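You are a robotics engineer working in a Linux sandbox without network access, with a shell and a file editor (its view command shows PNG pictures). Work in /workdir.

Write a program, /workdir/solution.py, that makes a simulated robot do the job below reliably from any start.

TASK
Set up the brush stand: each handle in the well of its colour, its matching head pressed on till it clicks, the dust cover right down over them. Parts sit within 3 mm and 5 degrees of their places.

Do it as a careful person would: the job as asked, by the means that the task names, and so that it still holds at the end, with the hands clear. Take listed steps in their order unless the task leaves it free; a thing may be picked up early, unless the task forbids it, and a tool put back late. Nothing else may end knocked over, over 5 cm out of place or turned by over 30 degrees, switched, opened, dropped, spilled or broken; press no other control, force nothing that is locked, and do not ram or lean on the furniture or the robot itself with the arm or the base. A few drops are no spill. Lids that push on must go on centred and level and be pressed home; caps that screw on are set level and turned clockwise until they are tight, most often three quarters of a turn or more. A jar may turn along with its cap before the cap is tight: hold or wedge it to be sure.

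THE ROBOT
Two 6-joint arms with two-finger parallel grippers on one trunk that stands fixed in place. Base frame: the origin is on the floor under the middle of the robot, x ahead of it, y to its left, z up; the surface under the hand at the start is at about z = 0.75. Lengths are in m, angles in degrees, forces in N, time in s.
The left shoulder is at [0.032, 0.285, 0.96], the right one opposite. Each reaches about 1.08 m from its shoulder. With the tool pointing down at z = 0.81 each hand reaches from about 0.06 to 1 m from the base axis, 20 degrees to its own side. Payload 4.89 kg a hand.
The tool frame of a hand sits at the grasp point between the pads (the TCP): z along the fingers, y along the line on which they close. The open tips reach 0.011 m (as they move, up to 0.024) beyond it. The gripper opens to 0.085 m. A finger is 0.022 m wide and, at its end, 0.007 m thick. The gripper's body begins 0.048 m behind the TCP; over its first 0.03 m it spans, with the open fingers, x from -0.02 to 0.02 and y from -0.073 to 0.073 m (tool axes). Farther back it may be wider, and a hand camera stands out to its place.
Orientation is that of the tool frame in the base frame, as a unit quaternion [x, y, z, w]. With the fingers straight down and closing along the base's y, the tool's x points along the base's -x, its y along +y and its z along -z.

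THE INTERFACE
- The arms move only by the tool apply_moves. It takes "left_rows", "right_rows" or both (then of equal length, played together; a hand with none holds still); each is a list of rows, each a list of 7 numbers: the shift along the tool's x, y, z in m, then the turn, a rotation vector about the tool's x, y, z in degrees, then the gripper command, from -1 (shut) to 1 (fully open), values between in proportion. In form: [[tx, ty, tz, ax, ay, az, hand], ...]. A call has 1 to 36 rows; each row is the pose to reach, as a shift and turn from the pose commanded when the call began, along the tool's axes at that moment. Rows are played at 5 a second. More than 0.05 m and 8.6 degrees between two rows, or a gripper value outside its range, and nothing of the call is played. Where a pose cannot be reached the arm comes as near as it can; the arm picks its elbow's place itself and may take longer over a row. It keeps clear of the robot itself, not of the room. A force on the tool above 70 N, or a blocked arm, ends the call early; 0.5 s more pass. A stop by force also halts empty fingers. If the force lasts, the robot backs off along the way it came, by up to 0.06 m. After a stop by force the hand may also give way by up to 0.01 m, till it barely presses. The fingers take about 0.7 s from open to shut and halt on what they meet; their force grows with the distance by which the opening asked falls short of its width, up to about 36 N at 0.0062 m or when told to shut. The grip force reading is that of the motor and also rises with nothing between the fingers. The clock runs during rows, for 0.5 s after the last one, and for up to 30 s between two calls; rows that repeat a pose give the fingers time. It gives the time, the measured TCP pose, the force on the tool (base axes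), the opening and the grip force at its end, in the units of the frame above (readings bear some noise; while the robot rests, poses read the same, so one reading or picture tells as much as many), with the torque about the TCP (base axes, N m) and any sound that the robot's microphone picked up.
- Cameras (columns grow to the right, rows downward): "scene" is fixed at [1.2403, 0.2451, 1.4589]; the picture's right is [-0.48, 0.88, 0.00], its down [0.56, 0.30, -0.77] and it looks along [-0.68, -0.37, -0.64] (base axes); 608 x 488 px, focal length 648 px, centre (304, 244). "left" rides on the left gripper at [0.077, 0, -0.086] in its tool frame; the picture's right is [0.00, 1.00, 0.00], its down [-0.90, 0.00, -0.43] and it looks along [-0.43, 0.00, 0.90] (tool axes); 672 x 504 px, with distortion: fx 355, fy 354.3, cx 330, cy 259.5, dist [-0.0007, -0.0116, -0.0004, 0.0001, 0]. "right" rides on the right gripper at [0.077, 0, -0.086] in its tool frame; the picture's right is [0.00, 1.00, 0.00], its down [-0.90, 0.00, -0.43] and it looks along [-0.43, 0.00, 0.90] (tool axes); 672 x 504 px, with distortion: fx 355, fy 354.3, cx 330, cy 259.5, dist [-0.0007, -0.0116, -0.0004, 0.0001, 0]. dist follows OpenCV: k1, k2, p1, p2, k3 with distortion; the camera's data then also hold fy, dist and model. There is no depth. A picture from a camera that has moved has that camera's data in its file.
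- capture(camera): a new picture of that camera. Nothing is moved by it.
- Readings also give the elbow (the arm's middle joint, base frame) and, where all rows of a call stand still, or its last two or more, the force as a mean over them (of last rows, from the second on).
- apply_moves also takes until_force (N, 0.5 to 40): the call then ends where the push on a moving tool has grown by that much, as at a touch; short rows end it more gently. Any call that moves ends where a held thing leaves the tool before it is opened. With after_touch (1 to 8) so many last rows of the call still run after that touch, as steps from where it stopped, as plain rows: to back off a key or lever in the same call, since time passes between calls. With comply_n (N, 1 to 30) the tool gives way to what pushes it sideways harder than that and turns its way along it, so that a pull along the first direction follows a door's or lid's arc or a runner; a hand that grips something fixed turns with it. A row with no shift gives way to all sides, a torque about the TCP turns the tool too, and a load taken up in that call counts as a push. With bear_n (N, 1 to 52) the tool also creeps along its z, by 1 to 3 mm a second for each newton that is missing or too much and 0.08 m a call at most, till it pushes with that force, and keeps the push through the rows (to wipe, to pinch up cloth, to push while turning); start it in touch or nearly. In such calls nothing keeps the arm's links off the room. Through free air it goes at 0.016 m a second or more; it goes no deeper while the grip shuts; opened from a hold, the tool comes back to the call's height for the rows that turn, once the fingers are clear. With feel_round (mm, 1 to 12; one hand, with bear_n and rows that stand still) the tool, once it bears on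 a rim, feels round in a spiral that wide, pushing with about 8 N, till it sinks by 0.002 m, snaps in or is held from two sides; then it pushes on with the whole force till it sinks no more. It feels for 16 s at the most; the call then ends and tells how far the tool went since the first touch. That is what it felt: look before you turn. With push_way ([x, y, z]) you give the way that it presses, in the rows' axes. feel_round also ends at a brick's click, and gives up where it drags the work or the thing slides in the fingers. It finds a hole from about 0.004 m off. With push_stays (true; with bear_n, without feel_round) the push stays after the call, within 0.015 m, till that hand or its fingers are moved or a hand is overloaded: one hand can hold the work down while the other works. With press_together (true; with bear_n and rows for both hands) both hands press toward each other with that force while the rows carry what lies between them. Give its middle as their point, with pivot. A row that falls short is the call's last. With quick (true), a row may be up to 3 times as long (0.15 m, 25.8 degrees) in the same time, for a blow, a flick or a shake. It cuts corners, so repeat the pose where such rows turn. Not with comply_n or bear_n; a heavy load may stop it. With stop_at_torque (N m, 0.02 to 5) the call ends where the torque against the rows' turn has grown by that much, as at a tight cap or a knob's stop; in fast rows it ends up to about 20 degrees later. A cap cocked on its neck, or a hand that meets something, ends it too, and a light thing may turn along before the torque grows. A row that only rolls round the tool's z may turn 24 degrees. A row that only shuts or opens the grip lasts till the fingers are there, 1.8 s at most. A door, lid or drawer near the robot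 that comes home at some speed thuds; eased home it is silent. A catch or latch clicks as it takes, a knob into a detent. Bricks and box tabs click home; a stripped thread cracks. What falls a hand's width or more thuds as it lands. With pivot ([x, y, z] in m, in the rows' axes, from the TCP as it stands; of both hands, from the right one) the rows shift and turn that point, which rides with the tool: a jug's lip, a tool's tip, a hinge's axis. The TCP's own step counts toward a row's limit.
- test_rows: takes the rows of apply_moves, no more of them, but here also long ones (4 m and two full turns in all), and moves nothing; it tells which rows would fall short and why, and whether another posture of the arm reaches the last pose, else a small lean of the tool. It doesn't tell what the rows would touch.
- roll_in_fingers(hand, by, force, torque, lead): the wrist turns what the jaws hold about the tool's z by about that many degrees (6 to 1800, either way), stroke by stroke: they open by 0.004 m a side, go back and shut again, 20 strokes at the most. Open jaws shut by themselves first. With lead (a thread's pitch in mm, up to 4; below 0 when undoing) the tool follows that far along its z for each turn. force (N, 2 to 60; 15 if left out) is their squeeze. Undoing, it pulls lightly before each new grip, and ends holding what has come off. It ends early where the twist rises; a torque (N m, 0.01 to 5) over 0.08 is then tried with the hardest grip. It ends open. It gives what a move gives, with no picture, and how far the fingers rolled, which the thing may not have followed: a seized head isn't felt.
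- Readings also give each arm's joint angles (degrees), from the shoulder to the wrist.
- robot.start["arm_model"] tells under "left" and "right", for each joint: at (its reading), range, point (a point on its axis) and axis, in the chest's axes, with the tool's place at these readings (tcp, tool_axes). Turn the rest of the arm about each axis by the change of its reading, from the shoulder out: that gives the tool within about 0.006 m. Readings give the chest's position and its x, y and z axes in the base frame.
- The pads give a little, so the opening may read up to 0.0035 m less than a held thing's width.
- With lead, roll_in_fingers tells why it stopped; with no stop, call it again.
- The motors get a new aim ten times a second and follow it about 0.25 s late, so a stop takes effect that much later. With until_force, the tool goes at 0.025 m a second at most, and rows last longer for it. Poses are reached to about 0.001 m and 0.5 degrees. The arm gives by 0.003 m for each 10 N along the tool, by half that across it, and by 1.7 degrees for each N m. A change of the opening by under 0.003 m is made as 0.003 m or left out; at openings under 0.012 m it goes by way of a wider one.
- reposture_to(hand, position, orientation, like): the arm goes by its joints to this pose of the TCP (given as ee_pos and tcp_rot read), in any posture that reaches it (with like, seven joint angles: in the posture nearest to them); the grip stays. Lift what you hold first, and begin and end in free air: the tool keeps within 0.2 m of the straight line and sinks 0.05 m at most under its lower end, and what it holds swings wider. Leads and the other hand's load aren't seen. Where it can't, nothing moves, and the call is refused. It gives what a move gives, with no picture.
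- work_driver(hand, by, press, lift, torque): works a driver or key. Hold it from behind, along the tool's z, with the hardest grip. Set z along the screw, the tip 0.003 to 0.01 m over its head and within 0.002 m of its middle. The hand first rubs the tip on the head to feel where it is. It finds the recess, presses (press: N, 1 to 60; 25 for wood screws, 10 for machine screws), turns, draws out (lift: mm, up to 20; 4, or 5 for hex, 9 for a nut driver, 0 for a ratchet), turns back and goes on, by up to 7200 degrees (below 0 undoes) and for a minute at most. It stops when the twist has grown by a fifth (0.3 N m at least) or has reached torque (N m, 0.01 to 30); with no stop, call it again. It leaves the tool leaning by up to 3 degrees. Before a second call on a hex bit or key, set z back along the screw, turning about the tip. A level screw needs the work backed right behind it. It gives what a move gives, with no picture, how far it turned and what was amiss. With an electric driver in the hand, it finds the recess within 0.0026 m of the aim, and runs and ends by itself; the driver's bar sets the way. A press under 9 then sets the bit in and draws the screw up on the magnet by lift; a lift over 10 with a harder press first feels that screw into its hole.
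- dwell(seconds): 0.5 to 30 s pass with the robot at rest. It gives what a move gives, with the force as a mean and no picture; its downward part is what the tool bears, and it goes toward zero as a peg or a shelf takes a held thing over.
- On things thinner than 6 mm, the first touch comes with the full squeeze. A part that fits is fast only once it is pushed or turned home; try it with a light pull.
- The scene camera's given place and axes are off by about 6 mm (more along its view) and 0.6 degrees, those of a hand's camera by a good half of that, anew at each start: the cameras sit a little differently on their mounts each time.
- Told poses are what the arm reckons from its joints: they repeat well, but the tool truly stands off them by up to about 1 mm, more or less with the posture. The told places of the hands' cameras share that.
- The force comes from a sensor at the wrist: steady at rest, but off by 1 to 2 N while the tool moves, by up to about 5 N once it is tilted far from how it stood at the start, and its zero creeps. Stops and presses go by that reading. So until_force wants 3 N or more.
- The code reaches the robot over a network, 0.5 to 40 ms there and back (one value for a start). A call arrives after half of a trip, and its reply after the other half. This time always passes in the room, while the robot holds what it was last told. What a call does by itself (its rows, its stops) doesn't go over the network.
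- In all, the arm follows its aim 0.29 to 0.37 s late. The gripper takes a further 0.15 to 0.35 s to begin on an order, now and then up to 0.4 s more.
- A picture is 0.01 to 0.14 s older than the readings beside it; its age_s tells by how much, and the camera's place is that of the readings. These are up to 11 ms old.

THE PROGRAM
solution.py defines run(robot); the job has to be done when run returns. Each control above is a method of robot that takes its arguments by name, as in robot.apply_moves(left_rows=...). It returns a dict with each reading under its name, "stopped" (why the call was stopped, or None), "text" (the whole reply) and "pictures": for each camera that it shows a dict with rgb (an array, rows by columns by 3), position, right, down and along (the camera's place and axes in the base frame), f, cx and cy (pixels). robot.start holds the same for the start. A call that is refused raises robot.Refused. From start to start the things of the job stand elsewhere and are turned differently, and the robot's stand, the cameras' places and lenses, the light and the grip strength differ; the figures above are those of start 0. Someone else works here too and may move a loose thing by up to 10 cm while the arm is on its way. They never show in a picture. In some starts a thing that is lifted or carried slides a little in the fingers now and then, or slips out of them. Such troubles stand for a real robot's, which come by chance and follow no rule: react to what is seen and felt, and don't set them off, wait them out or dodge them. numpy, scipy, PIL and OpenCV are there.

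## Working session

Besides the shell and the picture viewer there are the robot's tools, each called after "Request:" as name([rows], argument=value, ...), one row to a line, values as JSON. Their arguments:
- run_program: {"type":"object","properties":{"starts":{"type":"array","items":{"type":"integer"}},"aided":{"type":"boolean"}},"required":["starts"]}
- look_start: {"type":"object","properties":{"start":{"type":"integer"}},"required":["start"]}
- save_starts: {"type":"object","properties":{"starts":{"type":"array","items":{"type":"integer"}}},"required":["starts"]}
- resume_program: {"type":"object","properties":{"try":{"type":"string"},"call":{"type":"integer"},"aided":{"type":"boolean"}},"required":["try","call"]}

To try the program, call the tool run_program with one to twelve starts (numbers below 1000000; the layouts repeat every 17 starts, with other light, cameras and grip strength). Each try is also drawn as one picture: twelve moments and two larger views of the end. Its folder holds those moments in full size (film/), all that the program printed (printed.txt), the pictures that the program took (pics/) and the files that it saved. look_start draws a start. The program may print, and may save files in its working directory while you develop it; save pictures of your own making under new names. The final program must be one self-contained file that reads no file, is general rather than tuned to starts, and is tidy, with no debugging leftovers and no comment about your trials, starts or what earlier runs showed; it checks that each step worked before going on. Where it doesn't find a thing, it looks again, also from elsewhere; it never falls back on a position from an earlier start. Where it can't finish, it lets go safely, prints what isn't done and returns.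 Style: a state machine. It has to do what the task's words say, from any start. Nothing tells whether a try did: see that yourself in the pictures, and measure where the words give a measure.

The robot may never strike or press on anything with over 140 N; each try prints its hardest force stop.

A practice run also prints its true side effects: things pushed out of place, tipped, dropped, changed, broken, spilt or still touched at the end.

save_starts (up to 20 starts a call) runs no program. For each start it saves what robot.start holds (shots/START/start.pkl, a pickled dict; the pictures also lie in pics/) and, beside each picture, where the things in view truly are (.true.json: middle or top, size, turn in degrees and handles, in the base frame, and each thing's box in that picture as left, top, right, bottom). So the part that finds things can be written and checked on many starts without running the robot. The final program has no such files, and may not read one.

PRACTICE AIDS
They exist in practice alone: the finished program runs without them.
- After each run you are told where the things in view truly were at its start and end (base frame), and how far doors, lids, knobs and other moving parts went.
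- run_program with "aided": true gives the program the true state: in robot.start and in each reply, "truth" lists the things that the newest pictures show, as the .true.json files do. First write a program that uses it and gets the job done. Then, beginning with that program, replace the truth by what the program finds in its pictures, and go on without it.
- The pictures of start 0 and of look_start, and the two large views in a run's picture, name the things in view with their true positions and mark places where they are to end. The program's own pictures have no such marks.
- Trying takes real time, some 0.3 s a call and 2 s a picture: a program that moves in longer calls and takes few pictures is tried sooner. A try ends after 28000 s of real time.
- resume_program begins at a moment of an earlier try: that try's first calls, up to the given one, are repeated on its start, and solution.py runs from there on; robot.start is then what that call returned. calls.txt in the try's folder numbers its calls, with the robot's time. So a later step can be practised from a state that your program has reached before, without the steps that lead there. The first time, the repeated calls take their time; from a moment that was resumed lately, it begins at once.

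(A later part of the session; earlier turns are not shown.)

Request:
run_program(starts=[4001,4002,4003,4004,4005,4006,4007,4008,4009,4010,4011,4012], aided=false)

```text
start 4001: the program ran to its end; ended at 744 s after 333 calls; force stops 0; side effects: none; picture: runs/028_start4001/film.png
truly, at the start (base frame, m): brush stand middle [0.89, 0.022, 0.771], turned -88.0 degrees; brush handle middle [0.79, 0.222, 0.801], turned 91.0 degrees; brush handle middle [0.789, 0.348, 0.801], turned 91.0 degrees; brush handle middle [0.791, 0.18, 0.801], turned 91.0 degrees; brush handle middle [0.79, 0.264, 0.801], turned 91.0 degrees; brush handle middle [0.789, 0.306, 0.801], turned 91.0 degrees; dust cover middle [0.88, 0.265, 0.843], turned 91.0 degrees; powder brush head middle [0.796, -0.188, 0.788], turned 91.0 degrees; blusher brush head middle [0.798, -0.314, 0.785], turned 91.0 degrees; contour brush head middle [0.796, -0.23, 0.782], turned 91.0 degrees; blending brush head middle [0.749, -0.147, 0.757], turned -173.0 degrees; shader brush head middle [0.779, -0.267, 0.765], turned -87.0 degrees; handle board middle [0.84, 0.264, 0.765], turned -89.0 degrees; brush head board middle [0.796, -0.23, 0.758], turned -89.0 degrees
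truly, at the end (base frame, m): brush stand middle [0.89, 0.022, 0.771], turned -88.0 degrees; brush handle middle [0.887, 0.098, 0.805], turned 114.0 degrees; brush handle middle [0.889, 0.06, 0.805], turned 88.0 degrees; brush handle middle [0.89, 0.022, 0.805], turned 82.0 degrees; brush handle middle [0.892, -0.016, 0.805], turned 79.0 degrees; brush handle middle [0.893, -0.054, 0.805], turned -11.0 degrees; dust cover middle [0.891, 0.022, 0.847], turned 92.0 degrees; powder brush head middle [0.888, 0.098, 0.87], turned 91.0 degrees; blusher brush head middle [0.89, 0.06, 0.868], turned 102.0 degrees; contour brush head middle [0.89, 0.022, 0.865], turned 162.0 degrees; blending brush head middle [0.892, -0.016, 0.863], turned 153.0 degrees; shader brush head middle [0.893, -0.054, 0.86], turned 167.0 degrees
truly, parts that move: pencil drawer slides from 0 (shut) to 190 (open) mm: 68 at the start, 68 to 68 on the way, 68 at the end; top desk drawer slides from 0 (shut) to 343 (open) mm: 0 at the start, 0 to 0 on the way, 0 at the end; spray bottle trigger turns from 0 (shut) to 20 (open) degrees: -0 at the start, -0 to -0 on the way, -0 at the end
Setback: the blue handle slipped out of the fingers
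The brush stand is set up.

start 4002: the program ran to its end; ended at 649 s after 284 calls; force stops 0; side effects: none; picture: runs/028_start4002/film.png
truly, at the start (base frame, m): brush stand middle [0.827, -0.209, 0.771], turned -91.0 degrees; brush handle middle [0.705, 0.058, 0.801], turned 91.0 degrees; brush handle middle [0.702, 0.184, 0.801], turned 91.0 degrees; brush handle middle [0.706, 0.016, 0.801], turned 91.0 degrees; brush handle middle [0.704, 0.1, 0.801], turned 91.0 degrees; brush handle middle [0.703, 0.142, 0.801], turned 91.0 degrees; dust cover middle [0.794, 0.102, 0.843], turned 91.0 degrees; powder brush head middle [0.743, -0.323, 0.788], turned 90.0 degrees; blusher brush head middle [0.782, -0.455, 0.766], turned -48.0 degrees; contour brush head middle [0.743, -0.365, 0.782], turned 90.0 degrees; blending brush head middle [0.743, -0.281, 0.781], turned 90.0 degrees; shader brush head middle [0.706, -0.392, 0.757], turned -150.0 degrees; brush head board middle [0.743, -0.365, 0.758], turned -90.0 degrees; handle board middle [0.754, 0.101, 0.765], turned -89.0 degrees
truly, at the end (base frame, m): brush stand middle [0.827, -0.209, 0.771], turned -91.0 degrees; brush handle middle [0.828, -0.133, 0.805], turned 81.0 degrees; brush handle middle [0.828, -0.171, 0.805], turned 92.0 degrees; brush handle middle [0.828, -0.209, 0.805], turned 81.0 degrees; brush handle middle [0.827, -0.247, 0.805], turned 90.0 degrees; brush handle middle [0.826, -0.285, 0.805], turned 91.0 degrees; dust cover middle [0.827, -0.209, 0.847], turned 89.0 degrees; powder brush head middle [0.829, -0.133, 0.87], turned 90.0 degrees; blusher brush head middle [0.828, -0.171, 0.867], turned -155.0 degrees; contour brush head middle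 [0.828, -0.209, 0.865], turned 79.0 degrees; blending brush head middle [0.827, -0.247, 0.863], turned 159.0 degrees; shader brush head middle [0.826, -0.285, 0.86], turned -169.0 degrees; brush head board middle [0.743, -0.365, 0.758], turned -90.0 degrees
truly, parts that move: pencil drawer slides from 0 (shut) to 190 (open) mm: 68 at the start, 68 to 68 on the way, 68 at the end; top desk drawer slides from 0 (shut) to 343 (open) mm: 0 at the start, 0 to 0 on the way, 0 at the end
The brush stand is set up.

start 4003: the program ran to its end; ended at 1323 s after 763 calls; force stops 0; side effects: none; picture: runs/028_start4003/film.png
truly, at the start (base frame, m): brush stand middle [0.76, -0.023, 0.771], turned -85.0 degrees; brush handle middle [0.671, 0.202, 0.801], turned 98.0 degrees; brush handle middle [0.653, 0.327, 0.801], turned 98.0 degrees; brush handle middle [0.677, 0.161, 0.801], turned 98.0 degrees; brush handle middle [0.665, 0.244, 0.801], turned 98.0 degrees; brush handle middle [0.659, 0.285, 0.801], turned 98.0 degrees; dust cover middle [0.754, 0.257, 0.843], turned 98.0 degrees; powder brush head middle [0.666, -0.242, 0.788], turned 91.0 degrees; blusher brush head middle [0.713, -0.368, 0.767], turned 11.0 degrees; contour brush head middle [0.667, -0.284, 0.782], turned 91.0 degrees; blending brush head middle [0.665, -0.2, 0.781], turned 91.0 degrees; shader brush head middle [0.668, -0.326, 0.778], turned 91.0 degrees; brush head board middle [0.667, -0.284, 0.758], turned -89.0 degrees; handle board middle [0.715, 0.251, 0.765], turned -82.0 degrees; brush pot middle [0.915, -0.175, 0.798], turned -90.0 degrees
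truly, at the end (base frame, m): brush stand middle [0.761, -0.022, 0.771], turned -85.0 degrees; brush handle middle [0.754, 0.053, 0.805], turned 84.0 degrees; brush handle middle [0.757, 0.014, 0.806], turned 107.0 degrees; brush handle middle [0.76, -0.022, 0.805], turned 88.0 degrees; brush handle middle [0.764, -0.06, 0.805], turned 94.0 degrees; brush handle middle [0.768, -0.098, 0.805], turned 90.0 degrees; dust cover middle [0.71, 0.537, 0.835], turned 90.0 degrees; powder brush head middle [0.659, -0.011, 0.762], turned -176.0 degrees; blusher brush head middle [0.754, 0.005, 0.869], turned -170.0 degrees; contour brush head middle [0.761, -0.022, 0.865], turned 54.0 degrees; blending brush head middle [0.764, -0.06, 0.863], turned 159.0 degrees; shader brush head middle [0.768, -0.098, 0.86], turned 99.0 degrees; brush head board middle [0.667, -0.284, 0.758], turned -89.0 degrees; eyebrow pencil cap middle [0.755, -0.573, 0.755], turned 54.0 degrees; pencil drawer middle [0.65, -0.559, 0.691], slid to 0.068 (shut 0.0, open 0.19); handle board middle [0.715, 0.251, 0.765], turned -82.0 degrees
truly, parts that move: pencil drawer slides from 0 (shut) to 190 (open) mm: 68 at the start, 68 to 68 on the way, 68 at the end; spray bottle trigger turns from 0 (shut) to 20 (open) degrees: -0 at the start, -0 to -0 on the way, -0 at the end; top desk drawer slides from 0 (shut) to 343 (open) mm: 0 at the start, 0 to 0 on the way, 0 at the end
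Setback: the pink head has swung round in the fingers
Setback: the teal head is not in its place
Setback: the teal handle is not in its place
Setback: the teal handle is not where it was seen
Setback: the teal handle is not where it was seen
Setback: the teal handle is not where it was seen
Setback: the teal handle is not where it was seen
Setback: the right arm did not get through: it fell short
Setback: the teal handle is not where it was seen
Setback: the teal handle is not where it was seen
Setback: not in sight: teal handle
Setback: the right arm did not get through: it fell short
Setback: the teal handle is not where it was seen
Not in place: teal handle, teal head, pink head, dust cover

start 4004: the program ran to its end; ended at 545 s after 250 calls; force stops 0; side effects: none; picture: runs/028_start4004/film.png
truly, at the start (base frame, m): brush stand middle [0.867, -0.075, 0.771], turned 86.0 degrees; brush handle middle [0.785, 0.138, 0.801], turned 101.0 degrees; brush handle middle [0.761, 0.261, 0.801], turned 101.0 degrees; brush handle middle [0.793, 0.097, 0.801], turned 101.0 degrees; brush handle middle [0.777, 0.179, 0.801], turned 101.0 degrees; brush handle middle [0.769, 0.22, 0.801], turned 101.0 degrees; dust cover middle [0.865, 0.196, 0.843], turned 101.0 degrees; powder brush head middle [0.808, -0.276, 0.788], turned 83.0 degrees; blusher brush head middle [0.698, -0.446, 0.76], turned 21.0 degrees; contour brush head middle [0.803, -0.318, 0.782], turned 83.0 degrees; blending brush head middle [0.813, -0.235, 0.781], turned 83.0 degrees; shader brush head middle [0.798, -0.36, 0.778], turned 83.0 degrees; brush head board middle [0.803, -0.318, 0.758], turned -97.0 degrees; handle board middle [0.826, 0.188, 0.765],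 turned -79.0 degrees
truly, at the end (base frame, m): brush stand middle [0.867, -0.075, 0.771], turned 86.0 degrees; brush handle middle [0.862, -0.151, 0.805], turned 80.0 degrees; brush handle middle [0.865, -0.113, 0.805], turned 101.0 degrees; brush handle middle [0.867, -0.074, 0.805], turned 73.0 degrees; brush handle middle [0.87, -0.037, 0.805], turned 65.0 degrees; brush handle middle [0.873, 0.001, 0.805], turned 65.0 degrees; dust cover middle [0.867, -0.075, 0.847], turned 86.0 degrees; powder brush head middle [0.862, -0.151, 0.87], turned 90.0 degrees; blusher brush head middle [0.865, -0.113, 0.867], turned -157.0 degrees; contour brush head middle [0.867, -0.074, 0.865], turned 71.0 degrees; blending brush head middle [0.87, -0.037, 0.863], turned 93.0 degrees; shader brush head middle [0.873, 0.001, 0.861], turned 83.0 degrees
truly, parts that move: spray bottle trigger turns from 0 (shut) to 20 (open) degrees: -0 at the start, -0 to -0 on the way, -0 at the end; top desk drawer slides from 0 (shut) to 343 (open) mm: 0 at the start, 0 to 0 on the way, 0 at the end; pencil drawer slides from 0 (shut) to 190 (open) mm: 68 at the start, 68 to 68 on the way, 68 at the end
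The brush stand is set up.

start 4005: the program ran to its end; ended at 514 s after 238 calls; force stops 0; side effects: none; picture: runs/028_start4005/film.png
truly, at the start (base frame, m): brush stand middle [0.732, -0.059, 0.771], turned -43.0 degrees; brush handle middle [0.679, 0.157, 0.801], turned 95.0 degrees; brush handle middle [0.669, 0.283, 0.801], turned 95.0 degrees; brush handle middle [0.683, 0.115, 0.801], turned 95.0 degrees; brush handle middle [0.676, 0.199, 0.801], turned 95.0 degrees; brush handle middle [0.672, 0.241, 0.801], turned 95.0 degrees; dust cover middle [0.766, 0.206, 0.843], turned 95.0 degrees; powder brush head middle [0.705, -0.295, 0.788], turned 78.0 degrees; blusher brush head middle [0.679, -0.418, 0.785], turned 78.0 degrees; contour brush head middle [0.696, -0.336, 0.782], turned 78.0 degrees; blending brush head middle [0.714, -0.253, 0.781], turned 78.0 degrees; shader brush head middle [0.688, -0.377, 0.778], turned 78.0 degrees; brush head board middle [0.696, -0.336, 0.758], turned -102.0 degrees; handle board middle [0.726, 0.203, 0.765], turned -85.0 degrees; brush pot middle [0.915, -0.225, 0.798], turned -90.0 degrees; eyebrow pencil cap middle [0.755, -0.623, 0.755], turned 54.0 degrees
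truly, at the end (base frame, m): brush stand middle [0.732, -0.059, 0.771], turned -43.0 degrees; brush handle middle [0.677, -0.007, 0.805], turned 132.0 degrees; brush handle middle [0.705, -0.034, 0.805], turned 144.0 degrees; brush handle middle [0.732, -0.06, 0.805], turned 133.0 degrees; brush handle middle [0.76, -0.086, 0.805], turned 141.0 degrees; brush handle middle [0.788, -0.112, 0.805], turned 133.0 degrees; dust cover middle [0.732, -0.059, 0.847], turned 137.0 degrees; powder brush head middle [0.677, -0.007, 0.87], turned 110.0 degrees; blusher brush head middle [0.705, -0.034, 0.867], turned 66.0 degrees; contour brush head middle [0.731, -0.06, 0.865], turned 124.0 degrees; blending brush head middle [0.76, -0.086, 0.864], turned -164.0 degrees; shader brush head middle [0.788, -0.112, 0.86], turned 136.0 degrees; brush head board middle [0.696, -0.336, 0.758], turned -102.0 degrees; pencil drawer middle [0.65, -0.609, 0.691], slid to 0.068 (shut 0.0, open 0.19); eyebrow pencil cap middle [0.755, -0.623, 0.755], turned 54.0 degrees
truly, parts that move: pencil drawer slides from 0 (shut) to 190 (open) mm: 68 at the start, 68 to 68 on the way, 68 at the end; top desk drawer slides from 0 (shut) to 343 (open) mm: 0 at the start, 0 to 0 on the way, 0 at the end
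The brush stand is set up.

start 4006: the program ran to its end; ended at 639 s after 283 calls; force stops 0; side effects: none; picture: runs/028_start4006/film.png
truly, at the start (base frame, m): brush stand middle [0.865, -0.017, 0.771], turned 107.0 degrees; brush handle middle [0.742, 0.23, 0.801], turned 89.0 degrees; brush handle middle [0.743, 0.356, 0.801], turned 89.0 degrees; brush handle middle [0.741, 0.188, 0.801], turned 89.0 degrees; brush handle middle [0.742, 0.272, 0.801], turned 89.0 degrees; brush handle middle [0.743, 0.314, 0.801], turned 89.0 degrees; dust cover middle [0.832, 0.271, 0.843], turned 89.0 degrees; powder brush head middle [0.734, -0.277, 0.762], turned -94.0 degrees; blusher brush head middle [0.747, -0.422, 0.76], turned 29.0 degrees; contour brush head middle [0.808, -0.3, 0.782], turned 105.0 degrees; blending brush head middle [0.826, -0.201, 0.757], turned 20.0 degrees; shader brush head middle [0.775, -0.366, 0.757], turned 81.0 degrees; handle board middle [0.792, 0.271, 0.765], turned -91.0 degrees; brush head board middle [0.808, -0.3, 0.758], turned -75.0 degrees
truly, at the end (base frame, m): brush stand middle [0.865, -0.017, 0.771], turned 107.0 degrees; brush handle middle [0.886, -0.09, 0.805], turned 95.0 degrees; brush handle middle [0.875, -0.054, 0.805], turned 56.0 degrees; brush handle middle [0.865, -0.017, 0.805], turned 96.0 degrees; brush handle middle [0.854, 0.02, 0.805], turned 78.0 degrees; brush handle middle [0.843, 0.056, 0.805], turned 84.0 degrees; dust cover middle [0.865, -0.017, 0.847], turned 107.0 degrees; powder brush head middle [0.886, -0.09, 0.87], turned -133.0 degrees; blusher brush head middle [0.875, -0.054, 0.868], turned -55.0 degrees; contour brush head middle [0.865,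 -0.017, 0.864], turned 82.0 degrees; blending brush head middle [0.854, 0.019, 0.864], turned -178.0 degrees; shader brush head middle [0.843, 0.056, 0.861], turned 43.0 degrees
truly, parts that move: spray bottle trigger turns from 0 (shut) to 20 (open) degrees: -0 at the start, -0 to -0 on the way, -0 at the end; top desk drawer slides from 0 (shut) to 343 (open) mm: 0 at the start, 0 to 0 on the way, 0 at the end; pencil drawer slides from 0 (shut) to 190 (open) mm: 68 at the start, 68 to 68 on the way, 68 at the end
The brush stand is set up.

start 4007: the program ran to its end; ended at 618 s after 274 calls; force stops 0; side effects: none; picture: runs/028_start4007/film.png
truly, at the start (base frame, m): brush stand middle [0.89, -0.021, 0.771], turned -91.0 degrees; brush handle middle [0.843, 0.227, 0.801], turned 86.0 degrees; brush handle middle [0.852, 0.353, 0.801], turned 86.0 degrees; brush handle middle [0.84, 0.186, 0.801], turned 86.0 degrees; brush handle middle [0.846, 0.269, 0.801], turned 86.0 degrees; brush handle middle [0.849, 0.311, 0.801], turned 86.0 degrees; dust cover middle [0.936, 0.263, 0.843], turned 86.0 degrees; powder brush head middle [0.859, -0.224, 0.788], turned 98.0 degrees; blusher brush head middle [0.827, -0.342, 0.766], turned -143.0 degrees; contour brush head middle [0.865, -0.266, 0.782], turned 98.0 degrees; blending brush head middle [0.853, -0.183, 0.781], turned 98.0 degrees; shader brush head middle [0.871, -0.308, 0.778], turned 98.0 degrees; brush head board middle [0.865, -0.266, 0.758], turned -82.0 degrees
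truly, at the end (base frame, m): brush stand middle [0.89, -0.021, 0.771], turned -91.0 degrees; brush handle middle [0.892, 0.055, 0.805], turned 60.0 degrees; brush handle middle [0.891, 0.017, 0.805], turned 87.0 degrees; brush handle middle [0.89, -0.021, 0.805], turned 66.0 degrees; brush handle middle [0.889, -0.059, 0.805], turned 84.0 degrees; brush handle middle [0.888, -0.097, 0.805], turned 86.0 degrees; dust cover middle [0.89, -0.02, 0.847], turned 89.0 degrees; powder brush head middle [0.892, 0.055, 0.87], turned 87.0 degrees; blusher brush head middle [0.891, 0.017, 0.868], turned -161.0 degrees; contour brush head middle [0.89, -0.021, 0.865], turned 88.0 degrees; blending brush head middle [0.889, -0.059, 0.863], turned 98.0 degrees; shader brush head middle [0.888, -0.097, 0.86], turned 49.0 degrees
truly, parts that move: spray bottle trigger turns from 0 (shut) to 20 (open) degrees: -0 at the start, -0 to -0 on the way, -0 at the end; top desk drawer slides from 0 (shut) to 343 (open) mm: 0 at the start, 0 to 0 on the way, 0 at the end; pencil drawer slides from 0 (shut) to 190 (open) mm: 68 at the start, 68 to 68 on the way, 68 at the end
Setback: the dust cover finds no seat
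The brush stand is set up.

start 4008: the program ran to its end; ended at 643 s after 289 calls; force stops 0; side effects: none; picture: runs/028_start4008/film.png
truly, at the start (base frame, m): brush stand middle [0.783, -0.062, 0.771], turned -93.0 degrees; brush handle middle [0.691, 0.168, 0.801], turned 83.0 degrees; brush handle middle [0.705, 0.293, 0.801], turned 83.0 degrees; brush handle middle [0.686, 0.126, 0.801], turned 83.0 degrees; brush handle middle [0.696, 0.209, 0.801], turned 83.0 degrees; brush handle middle [0.7, 0.251, 0.801], turned 83.0 degrees; dust cover middle [0.785, 0.199, 0.843], turned 83.0 degrees; powder brush head middle [0.668, -0.289, 0.788], turned 83.0 degrees; blusher brush head middle [0.653, -0.414, 0.785], turned 83.0 degrees; contour brush head middle [0.663, -0.331, 0.782], turned 83.0 degrees; blending brush head middle [0.722, -0.2, 0.757], turned 19.0 degrees; shader brush head middle [0.729, -0.335, 0.757], turned 149.0 degrees; brush head board middle [0.663, -0.331, 0.758], turned -97.0 degrees; handle board middle [0.745, 0.204, 0.765], turned -97.0 degrees
truly, at the end (base frame, m): brush stand middle [0.783, -0.063, 0.771], turned -93.0 degrees; brush handle middle [0.787, 0.014, 0.805], turned 83.0 degrees; brush handle middle [0.785, -0.025, 0.805], turned 80.0 degrees; brush handle middle [0.783, -0.063, 0.805], turned 83.0 degrees; brush handle middle [0.78, -0.1, 0.805], turned 91.0 degrees; brush handle middle [0.779, -0.138, 0.805], turned 91.0 degrees; dust cover middle [0.782, -0.064, 0.847], turned 86.0 degrees; powder brush head middle [0.787, 0.014, 0.87], turned 75.0 degrees; blusher brush head middle [0.785, -0.025, 0.867], turned 107.0 degrees; contour brush head middle [0.783, -0.063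, 0.864], turned 75.0 degrees; blending brush head middle [0.78, -0.1, 0.864], turned 158.0 degrees; shader brush head middle [0.779, -0.138, 0.86], turned 2.0 degrees; brush head board middle [0.663, -0.331, 0.758], turned -97.0 degrees; pencil drawer middle [0.65, -0.609, 0.691], slid to 0.068 (shut 0.0, open 0.19); eyebrow pencil cap middle [0.755, -0.623, 0.755], turned 54.0 degrees
truly, parts that move: pencil drawer slides from 0 (shut) to 190 (open) mm: 68 at the start, 68 to 68 on the way, 68 at the end
Setback: the blue head slipped out of the fingers
Setback: the dust cover slipped out of the fingers
The brush stand is set up.

start 4009: the program ran to its end; ended at 619 s after 289 calls; force stops 0; side effects: none; picture: runs/028_start4009/film.png
truly, at the start (base frame, m): brush stand middle [0.832, -0.09, 0.771], turned -25.0 degrees; brush handle middle [0.789, 0.135, 0.801], turned 94.0 degrees; brush handle middle [0.779, 0.26, 0.801], turned 94.0 degrees; brush handle middle [0.792, 0.093, 0.801], turned 94.0 degrees; brush handle middle [0.786, 0.176, 0.801], turned 94.0 degrees; brush handle middle [0.782, 0.218, 0.801], turned 94.0 degrees; dust cover middle [0.875, 0.183, 0.843], turned 94.0 degrees; powder brush head middle [0.807, -0.274, 0.788], turned 74.0 degrees; blusher brush head middle [0.823, -0.464, 0.76], turned 137.0 degrees; contour brush head middle [0.795, -0.315, 0.782], turned 74.0 degrees; blending brush head middle [0.818, -0.234, 0.781], turned 74.0 degrees; shader brush head middle [0.782, -0.391, 0.765], turned -160.0 degrees; brush head board middle [0.795, -0.315, 0.758], turned -106.0 degrees; eyebrow pencil cap middle [0.855, -0.623, 0.755], turned 54.0 degrees; pencil drawer middle [0.75, -0.609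, 0.691], slid to 0.068 (shut 0.0, open 0.19); eyebrow pencil middle [0.882, -0.638, 0.755], turned 58.0 degrees
truly, at the end (base frame, m): brush stand middle [0.832, -0.09, 0.771], turned -25.0 degrees; brush handle middle [0.764, -0.058, 0.805], turned 147.0 degrees; brush handle middle [0.798, -0.074, 0.805], turned 159.0 degrees; brush handle middle [0.832, -0.09, 0.805], turned 148.0 degrees; brush handle middle [0.867, -0.107, 0.805], turned 164.0 degrees; brush handle middle [0.9, -0.123, 0.805], turned 61.0 degrees; dust cover middle [0.832, -0.091, 0.847], turned 155.0 degrees; powder brush head middle [0.764, -0.058, 0.87], turned 122.0 degrees; blusher brush head middle [0.798, -0.074, 0.868], turned -3.0 degrees; contour brush head middle [0.833, -0.09, 0.865], turned 138.0 degrees; blending brush head middle [0.866, -0.107, 0.864], turned 160.0 degrees; shader brush head middle [0.9, -0.123, 0.861], turned -33.0 degrees
truly, parts that move: pencil drawer slides from 0 (shut) to 190 (open) mm: 68 at the start, 68 to 68 on the way, 68 at the end; top desk drawer slides from 0 (shut) to 343 (open) mm: 0 at the start, 0 to 0 on the way, 0 at the end
The brush stand is set up.

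start 4010: the program ran to its end; ended at 600 s after 263 calls; force stops 0; side effects: none; picture: runs/028_start4010/film.png
truly, at the start (base frame, m): brush stand middle [0.881, -0.14, 0.771], turned -89.0 degrees; brush handle middle [0.788, 0.108, 0.801], turned 107.0 degrees; brush handle middle [0.752, 0.228, 0.801], turned 107.0 degrees; brush handle middle [0.8, 0.067, 0.801], turned 107.0 degrees; brush handle middle [0.776, 0.148, 0.801], turned 107.0 degrees; brush handle middle [0.764, 0.188, 0.801], turned 107.0 degrees; dust cover middle [0.862, 0.174, 0.843], turned 107.0 degrees; powder brush head middle [0.808, -0.313, 0.768], turned -152.0 degrees; blusher brush head middle [0.797, -0.485, 0.785], turned 70.0 degrees; contour brush head middle [0.825, -0.406, 0.782], turned 70.0 degrees; blending brush head middle [0.785, -0.26, 0.757], turned 112.0 degrees; shader brush head middle [0.811, -0.445, 0.778], turned 70.0 degrees; handle board middle [0.824, 0.162, 0.765], turned -73.0 degrees; brush head board middle [0.825, -0.406, 0.758], turned -110.0 degrees
truly, at the end (base frame, m): brush stand middle [0.881, -0.14, 0.771], turned -89.0 degrees; brush handle middle [0.88, -0.064, 0.805], turned 79.0 degrees; brush handle middle [0.88, -0.102, 0.805], turned 103.0 degrees; brush handle middle [0.881, -0.14, 0.805], turned 75.0 degrees; brush handle middle [0.882, -0.178, 0.805], turned 86.0 degrees; brush handle middle [0.882, -0.216, 0.805], turned 90.0 degrees; dust cover middle [0.882, -0.139, 0.847], turned 91.0 degrees; powder brush head middle [0.88, -0.064, 0.87], turned -167.0 degrees; blusher brush head middle [0.881, -0.102, 0.868], turned 70.0 degrees; contour brush head middle [0.881, -0.14, 0.864], turned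 69.0 degrees; blending brush head middle [0.882, -0.178, 0.863], turned 148.0 degrees; shader brush head middle [0.882, -0.216, 0.861], turned 79.0 degrees
truly, parts that move: spray bottle trigger turns from 0 (shut) to 20 (open) degrees: -0 at the start, -0 to -0 on the way, -0 at the end; pencil drawer slides from 0 (shut) to 190 (open) mm: 68 at the start, 68 to 68 on the way, 68 at the end; top desk drawer slides from 0 (shut) to 343 (open) mm: 0 at the start, 0 to 0 on the way, 0 at the end
The brush stand is set up.

start 4011: the program ran to its end; ended at 613 s after 279 calls; force stops 0; side effects: none; picture: runs/028_start4011/film.png
truly, at the start (base frame, m): brush stand middle [0.901, -0.211, 0.771], turned -92.0 degrees; brush handle middle [0.784, 0.096, 0.801], turned 84.0 degrees; brush handle middle [0.796, 0.221, 0.801], turned 84.0 degrees; brush handle middle [0.78, 0.054, 0.801], turned 84.0 degrees; brush handle middle [0.788, 0.137, 0.801], turned 84.0 degrees; brush handle middle [0.792, 0.179, 0.801], turned 84.0 degrees; dust cover middle [0.878, 0.129, 0.843], turned 84.0 degrees; powder brush head middle [0.787, -0.335, 0.788], turned 97.0 degrees; blusher brush head middle [0.763, -0.482, 0.767], turned -142.0 degrees; contour brush head middle [0.792, -0.377, 0.782], turned 97.0 degrees; blending brush head middle [0.782, -0.294, 0.781], turned 97.0 degrees; shader brush head middle [0.817, -0.408, 0.766], turned -128.0 degrees; handle board middle [0.838, 0.133, 0.765], turned -96.0 degrees
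truly, at the end (base frame, m): brush stand middle [0.901, -0.211, 0.771], turned -92.0 degrees; brush handle middle [0.903, -0.135, 0.805], turned 87.0 degrees; brush handle middle [0.902, -0.173, 0.805], turned 84.0 degrees; brush handle middle [0.901, -0.211, 0.805], turned 82.0 degrees; brush handle middle [0.9, -0.25, 0.805], turned 92.0 degrees; brush handle middle [0.899, -0.287, 0.805], turned 116.0 degrees; dust cover middle [0.9, -0.211, 0.847], turned 88.0 degrees; powder brush head middle [0.903, -0.136, 0.87], turned 84.0 degrees; blusher brush head middle [0.902, -0.173, 0.868], turned -160.0 degrees; contour brush head middle [0.901, -0.211, 0.865], turned 84.0 degrees; blending brush head middle [0.9, -0.25, 0.864], turned 157.0 degrees; shader brush head middle [0.899, -0.287, 0.861], turned 155.0 degrees; brush head board middle [0.792, -0.377, 0.758], turned -83.0 degrees
truly, parts that move: spray bottle trigger turns from 0 (shut) to 20 (open) degrees: -0 at the start, -0 to -0 on the way, -0 at the end; pencil drawer slides from 0 (shut) to 190 (open) mm: 68 at the start, 68 to 68 on the way, 68 at the end
Setback: the blue handle slipped out of the fingers
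Setback: the blue head has been moved
The brush stand is set up.

start 4012: the program ran to its end; ended at 534 s after 236 calls; force stops 0; side effects: none; picture: runs/028_start4012/film.png
truly, at the start (base frame, m): brush stand middle [0.846, -0.128, 0.771], turned -91.0 degrees; brush handle middle [0.733, 0.1, 0.801], turned 98.0 degrees; brush handle middle [0.715, 0.225, 0.801], turned 98.0 degrees; brush handle middle [0.739, 0.058, 0.801], turned 98.0 degrees; brush handle middle [0.727, 0.141, 0.801], turned 98.0 degrees; brush handle middle [0.721, 0.183, 0.801], turned 98.0 degrees; dust cover middle [0.816, 0.154, 0.843], turned 98.0 degrees; powder brush head middle [0.717, -0.306, 0.788], turned 102.0 degrees; blusher brush head middle [0.743, -0.43, 0.785], turned 102.0 degrees; contour brush head middle [0.726, -0.347, 0.782], turned 102.0 degrees; blending brush head middle [0.708, -0.265, 0.781], turned 102.0 degrees; shader brush head middle [0.734, -0.389, 0.778], turned 102.0 degrees; handle board middle [0.776, 0.148, 0.765], turned -82.0 degrees; brush head board middle [0.726, -0.347, 0.758], turned -78.0 degrees
truly, at the end (base frame, m): brush stand middle [0.846, -0.128, 0.771], turned -91.0 degrees; brush handle middle [0.848, -0.052, 0.805], turned 78.0 degrees; brush handle middle [0.847, -0.09, 0.805], turned 100.0 degrees; brush handle middle [0.847, -0.128, 0.805], turned 74.0 degrees; brush handle middle [0.846, -0.166, 0.805], turned 88.0 degrees; brush handle middle [0.845, -0.204, 0.805], turned 88.0 degrees; dust cover middle [0.847, -0.128, 0.847], turned 89.0 degrees; powder brush head middle [0.849, -0.052, 0.87], turned 86.0 degrees; blusher brush head middle [0.847, -0.09, 0.867], turned 102.0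 degrees; contour brush head middle [0.847, -0.128, 0.865], turned 74.0 degrees; blending brush head middle [0.845, -0.166, 0.864], turned 151.0 degrees; shader brush head middle [0.845, -0.204, 0.861], turned 92.0 degrees; brush head board middle [0.726, -0.347, 0.758], turned -78.0 degrees
truly, parts that move: pencil drawer slides from 0 (shut) to 190 (open) mm: 68 at the start, 68 to 68 on the way, 68 at the end; top desk drawer slides from 0 (shut) to 343 (open) mm: 0 at the start, 0 to 0 on the way, 0 at the end
The brush stand is set up.
```

```bash
cd /workdir; ls; cmp solution.py dev/final_028.py.txt && echo same; wc -l dev/p*.py; ls runs/028_start4003 runs/028_start4003/film; ls runs/028_start4003/pics | wc -l; cat runs/028_start4003/printed.txt
```

```text
all_truth.txt
alltruth.py
dev
pics
runs
shots
solution.py
start0
view
same
   138 dev/p10_head.py
    96 dev/p20_robot.py
   153 dev/p30_vision.py
   124 dev/p35_stand.py
   260 dev/p40_rods.py
   240 dev/p45_boxes.py
   209 dev/p50_room.py
   236 dev/p60_arm.py
   265 dev/p70_plan.py
   517 dev/p80_job.py
     9 dev/pp.py
  2247 total
runs/028_start4003:
calls.txt
film
film.png
pics
printed.txt
solution.py

runs/028_start4003/film:
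00_0s.png
01_40s.png
02_92s.png
03_138s.png
04_202s.png
05_321s.png
06_450s.png
07_697s.png
08_822s.png
09_963s.png
10_1189s.png
11_1323s.png
652
Setback: the pink head has swung round in the fingers
Setback: the teal head is not in its place
Setback: the teal handle is not in its place
Setback: the teal handle is not where it was seen
Setback: the teal handle is not where it was seen
Setback: the teal handle is not where it was seen
Setback: the teal handle is not where it was seen
Setback: the right arm did not get through: it fell short
Setback: the teal handle is not where it was seen
Setback: the teal handle is not where it was seen
Setback: not in sight: teal handle
Setback: the right arm did not get through: it fell short
Setback: the teal handle is not where it was seen
Not in place: teal handle, teal head, pink head, dust cover
```

```bash
cd /workdir; cat dev/pp.py
```

```text
"""pp.py RUN n n n ... : grid of the program's pictures"""
import sys,glob,cv2,numpy as np
from PIL import Image
from tools import save,grid
d=glob.glob(f'/workdir/runs/{sys.argv[1]}*')[0]; ims=[]; k=float(sys.argv[2]); cols=int(sys.argv[3])
for n in sys.argv[4:]:
    f=glob.glob(f'{d}/pics/{int(n):03d}_*.png')[0]; im=np.array(Image.open(f).convert('RGB')); im=np.clip(255*(im/255.)**.7,0,255).astype(np.uint8)
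    im=np.ascontiguousarray(cv2.resize(im,None,fx=k,fy=k,interpolation=cv2.INTER_AREA)); cv2.putText(im,n,(4,16),0,.55,(255,255,0),1); ims.append(im)
save('a',grid(ims,cols))
```

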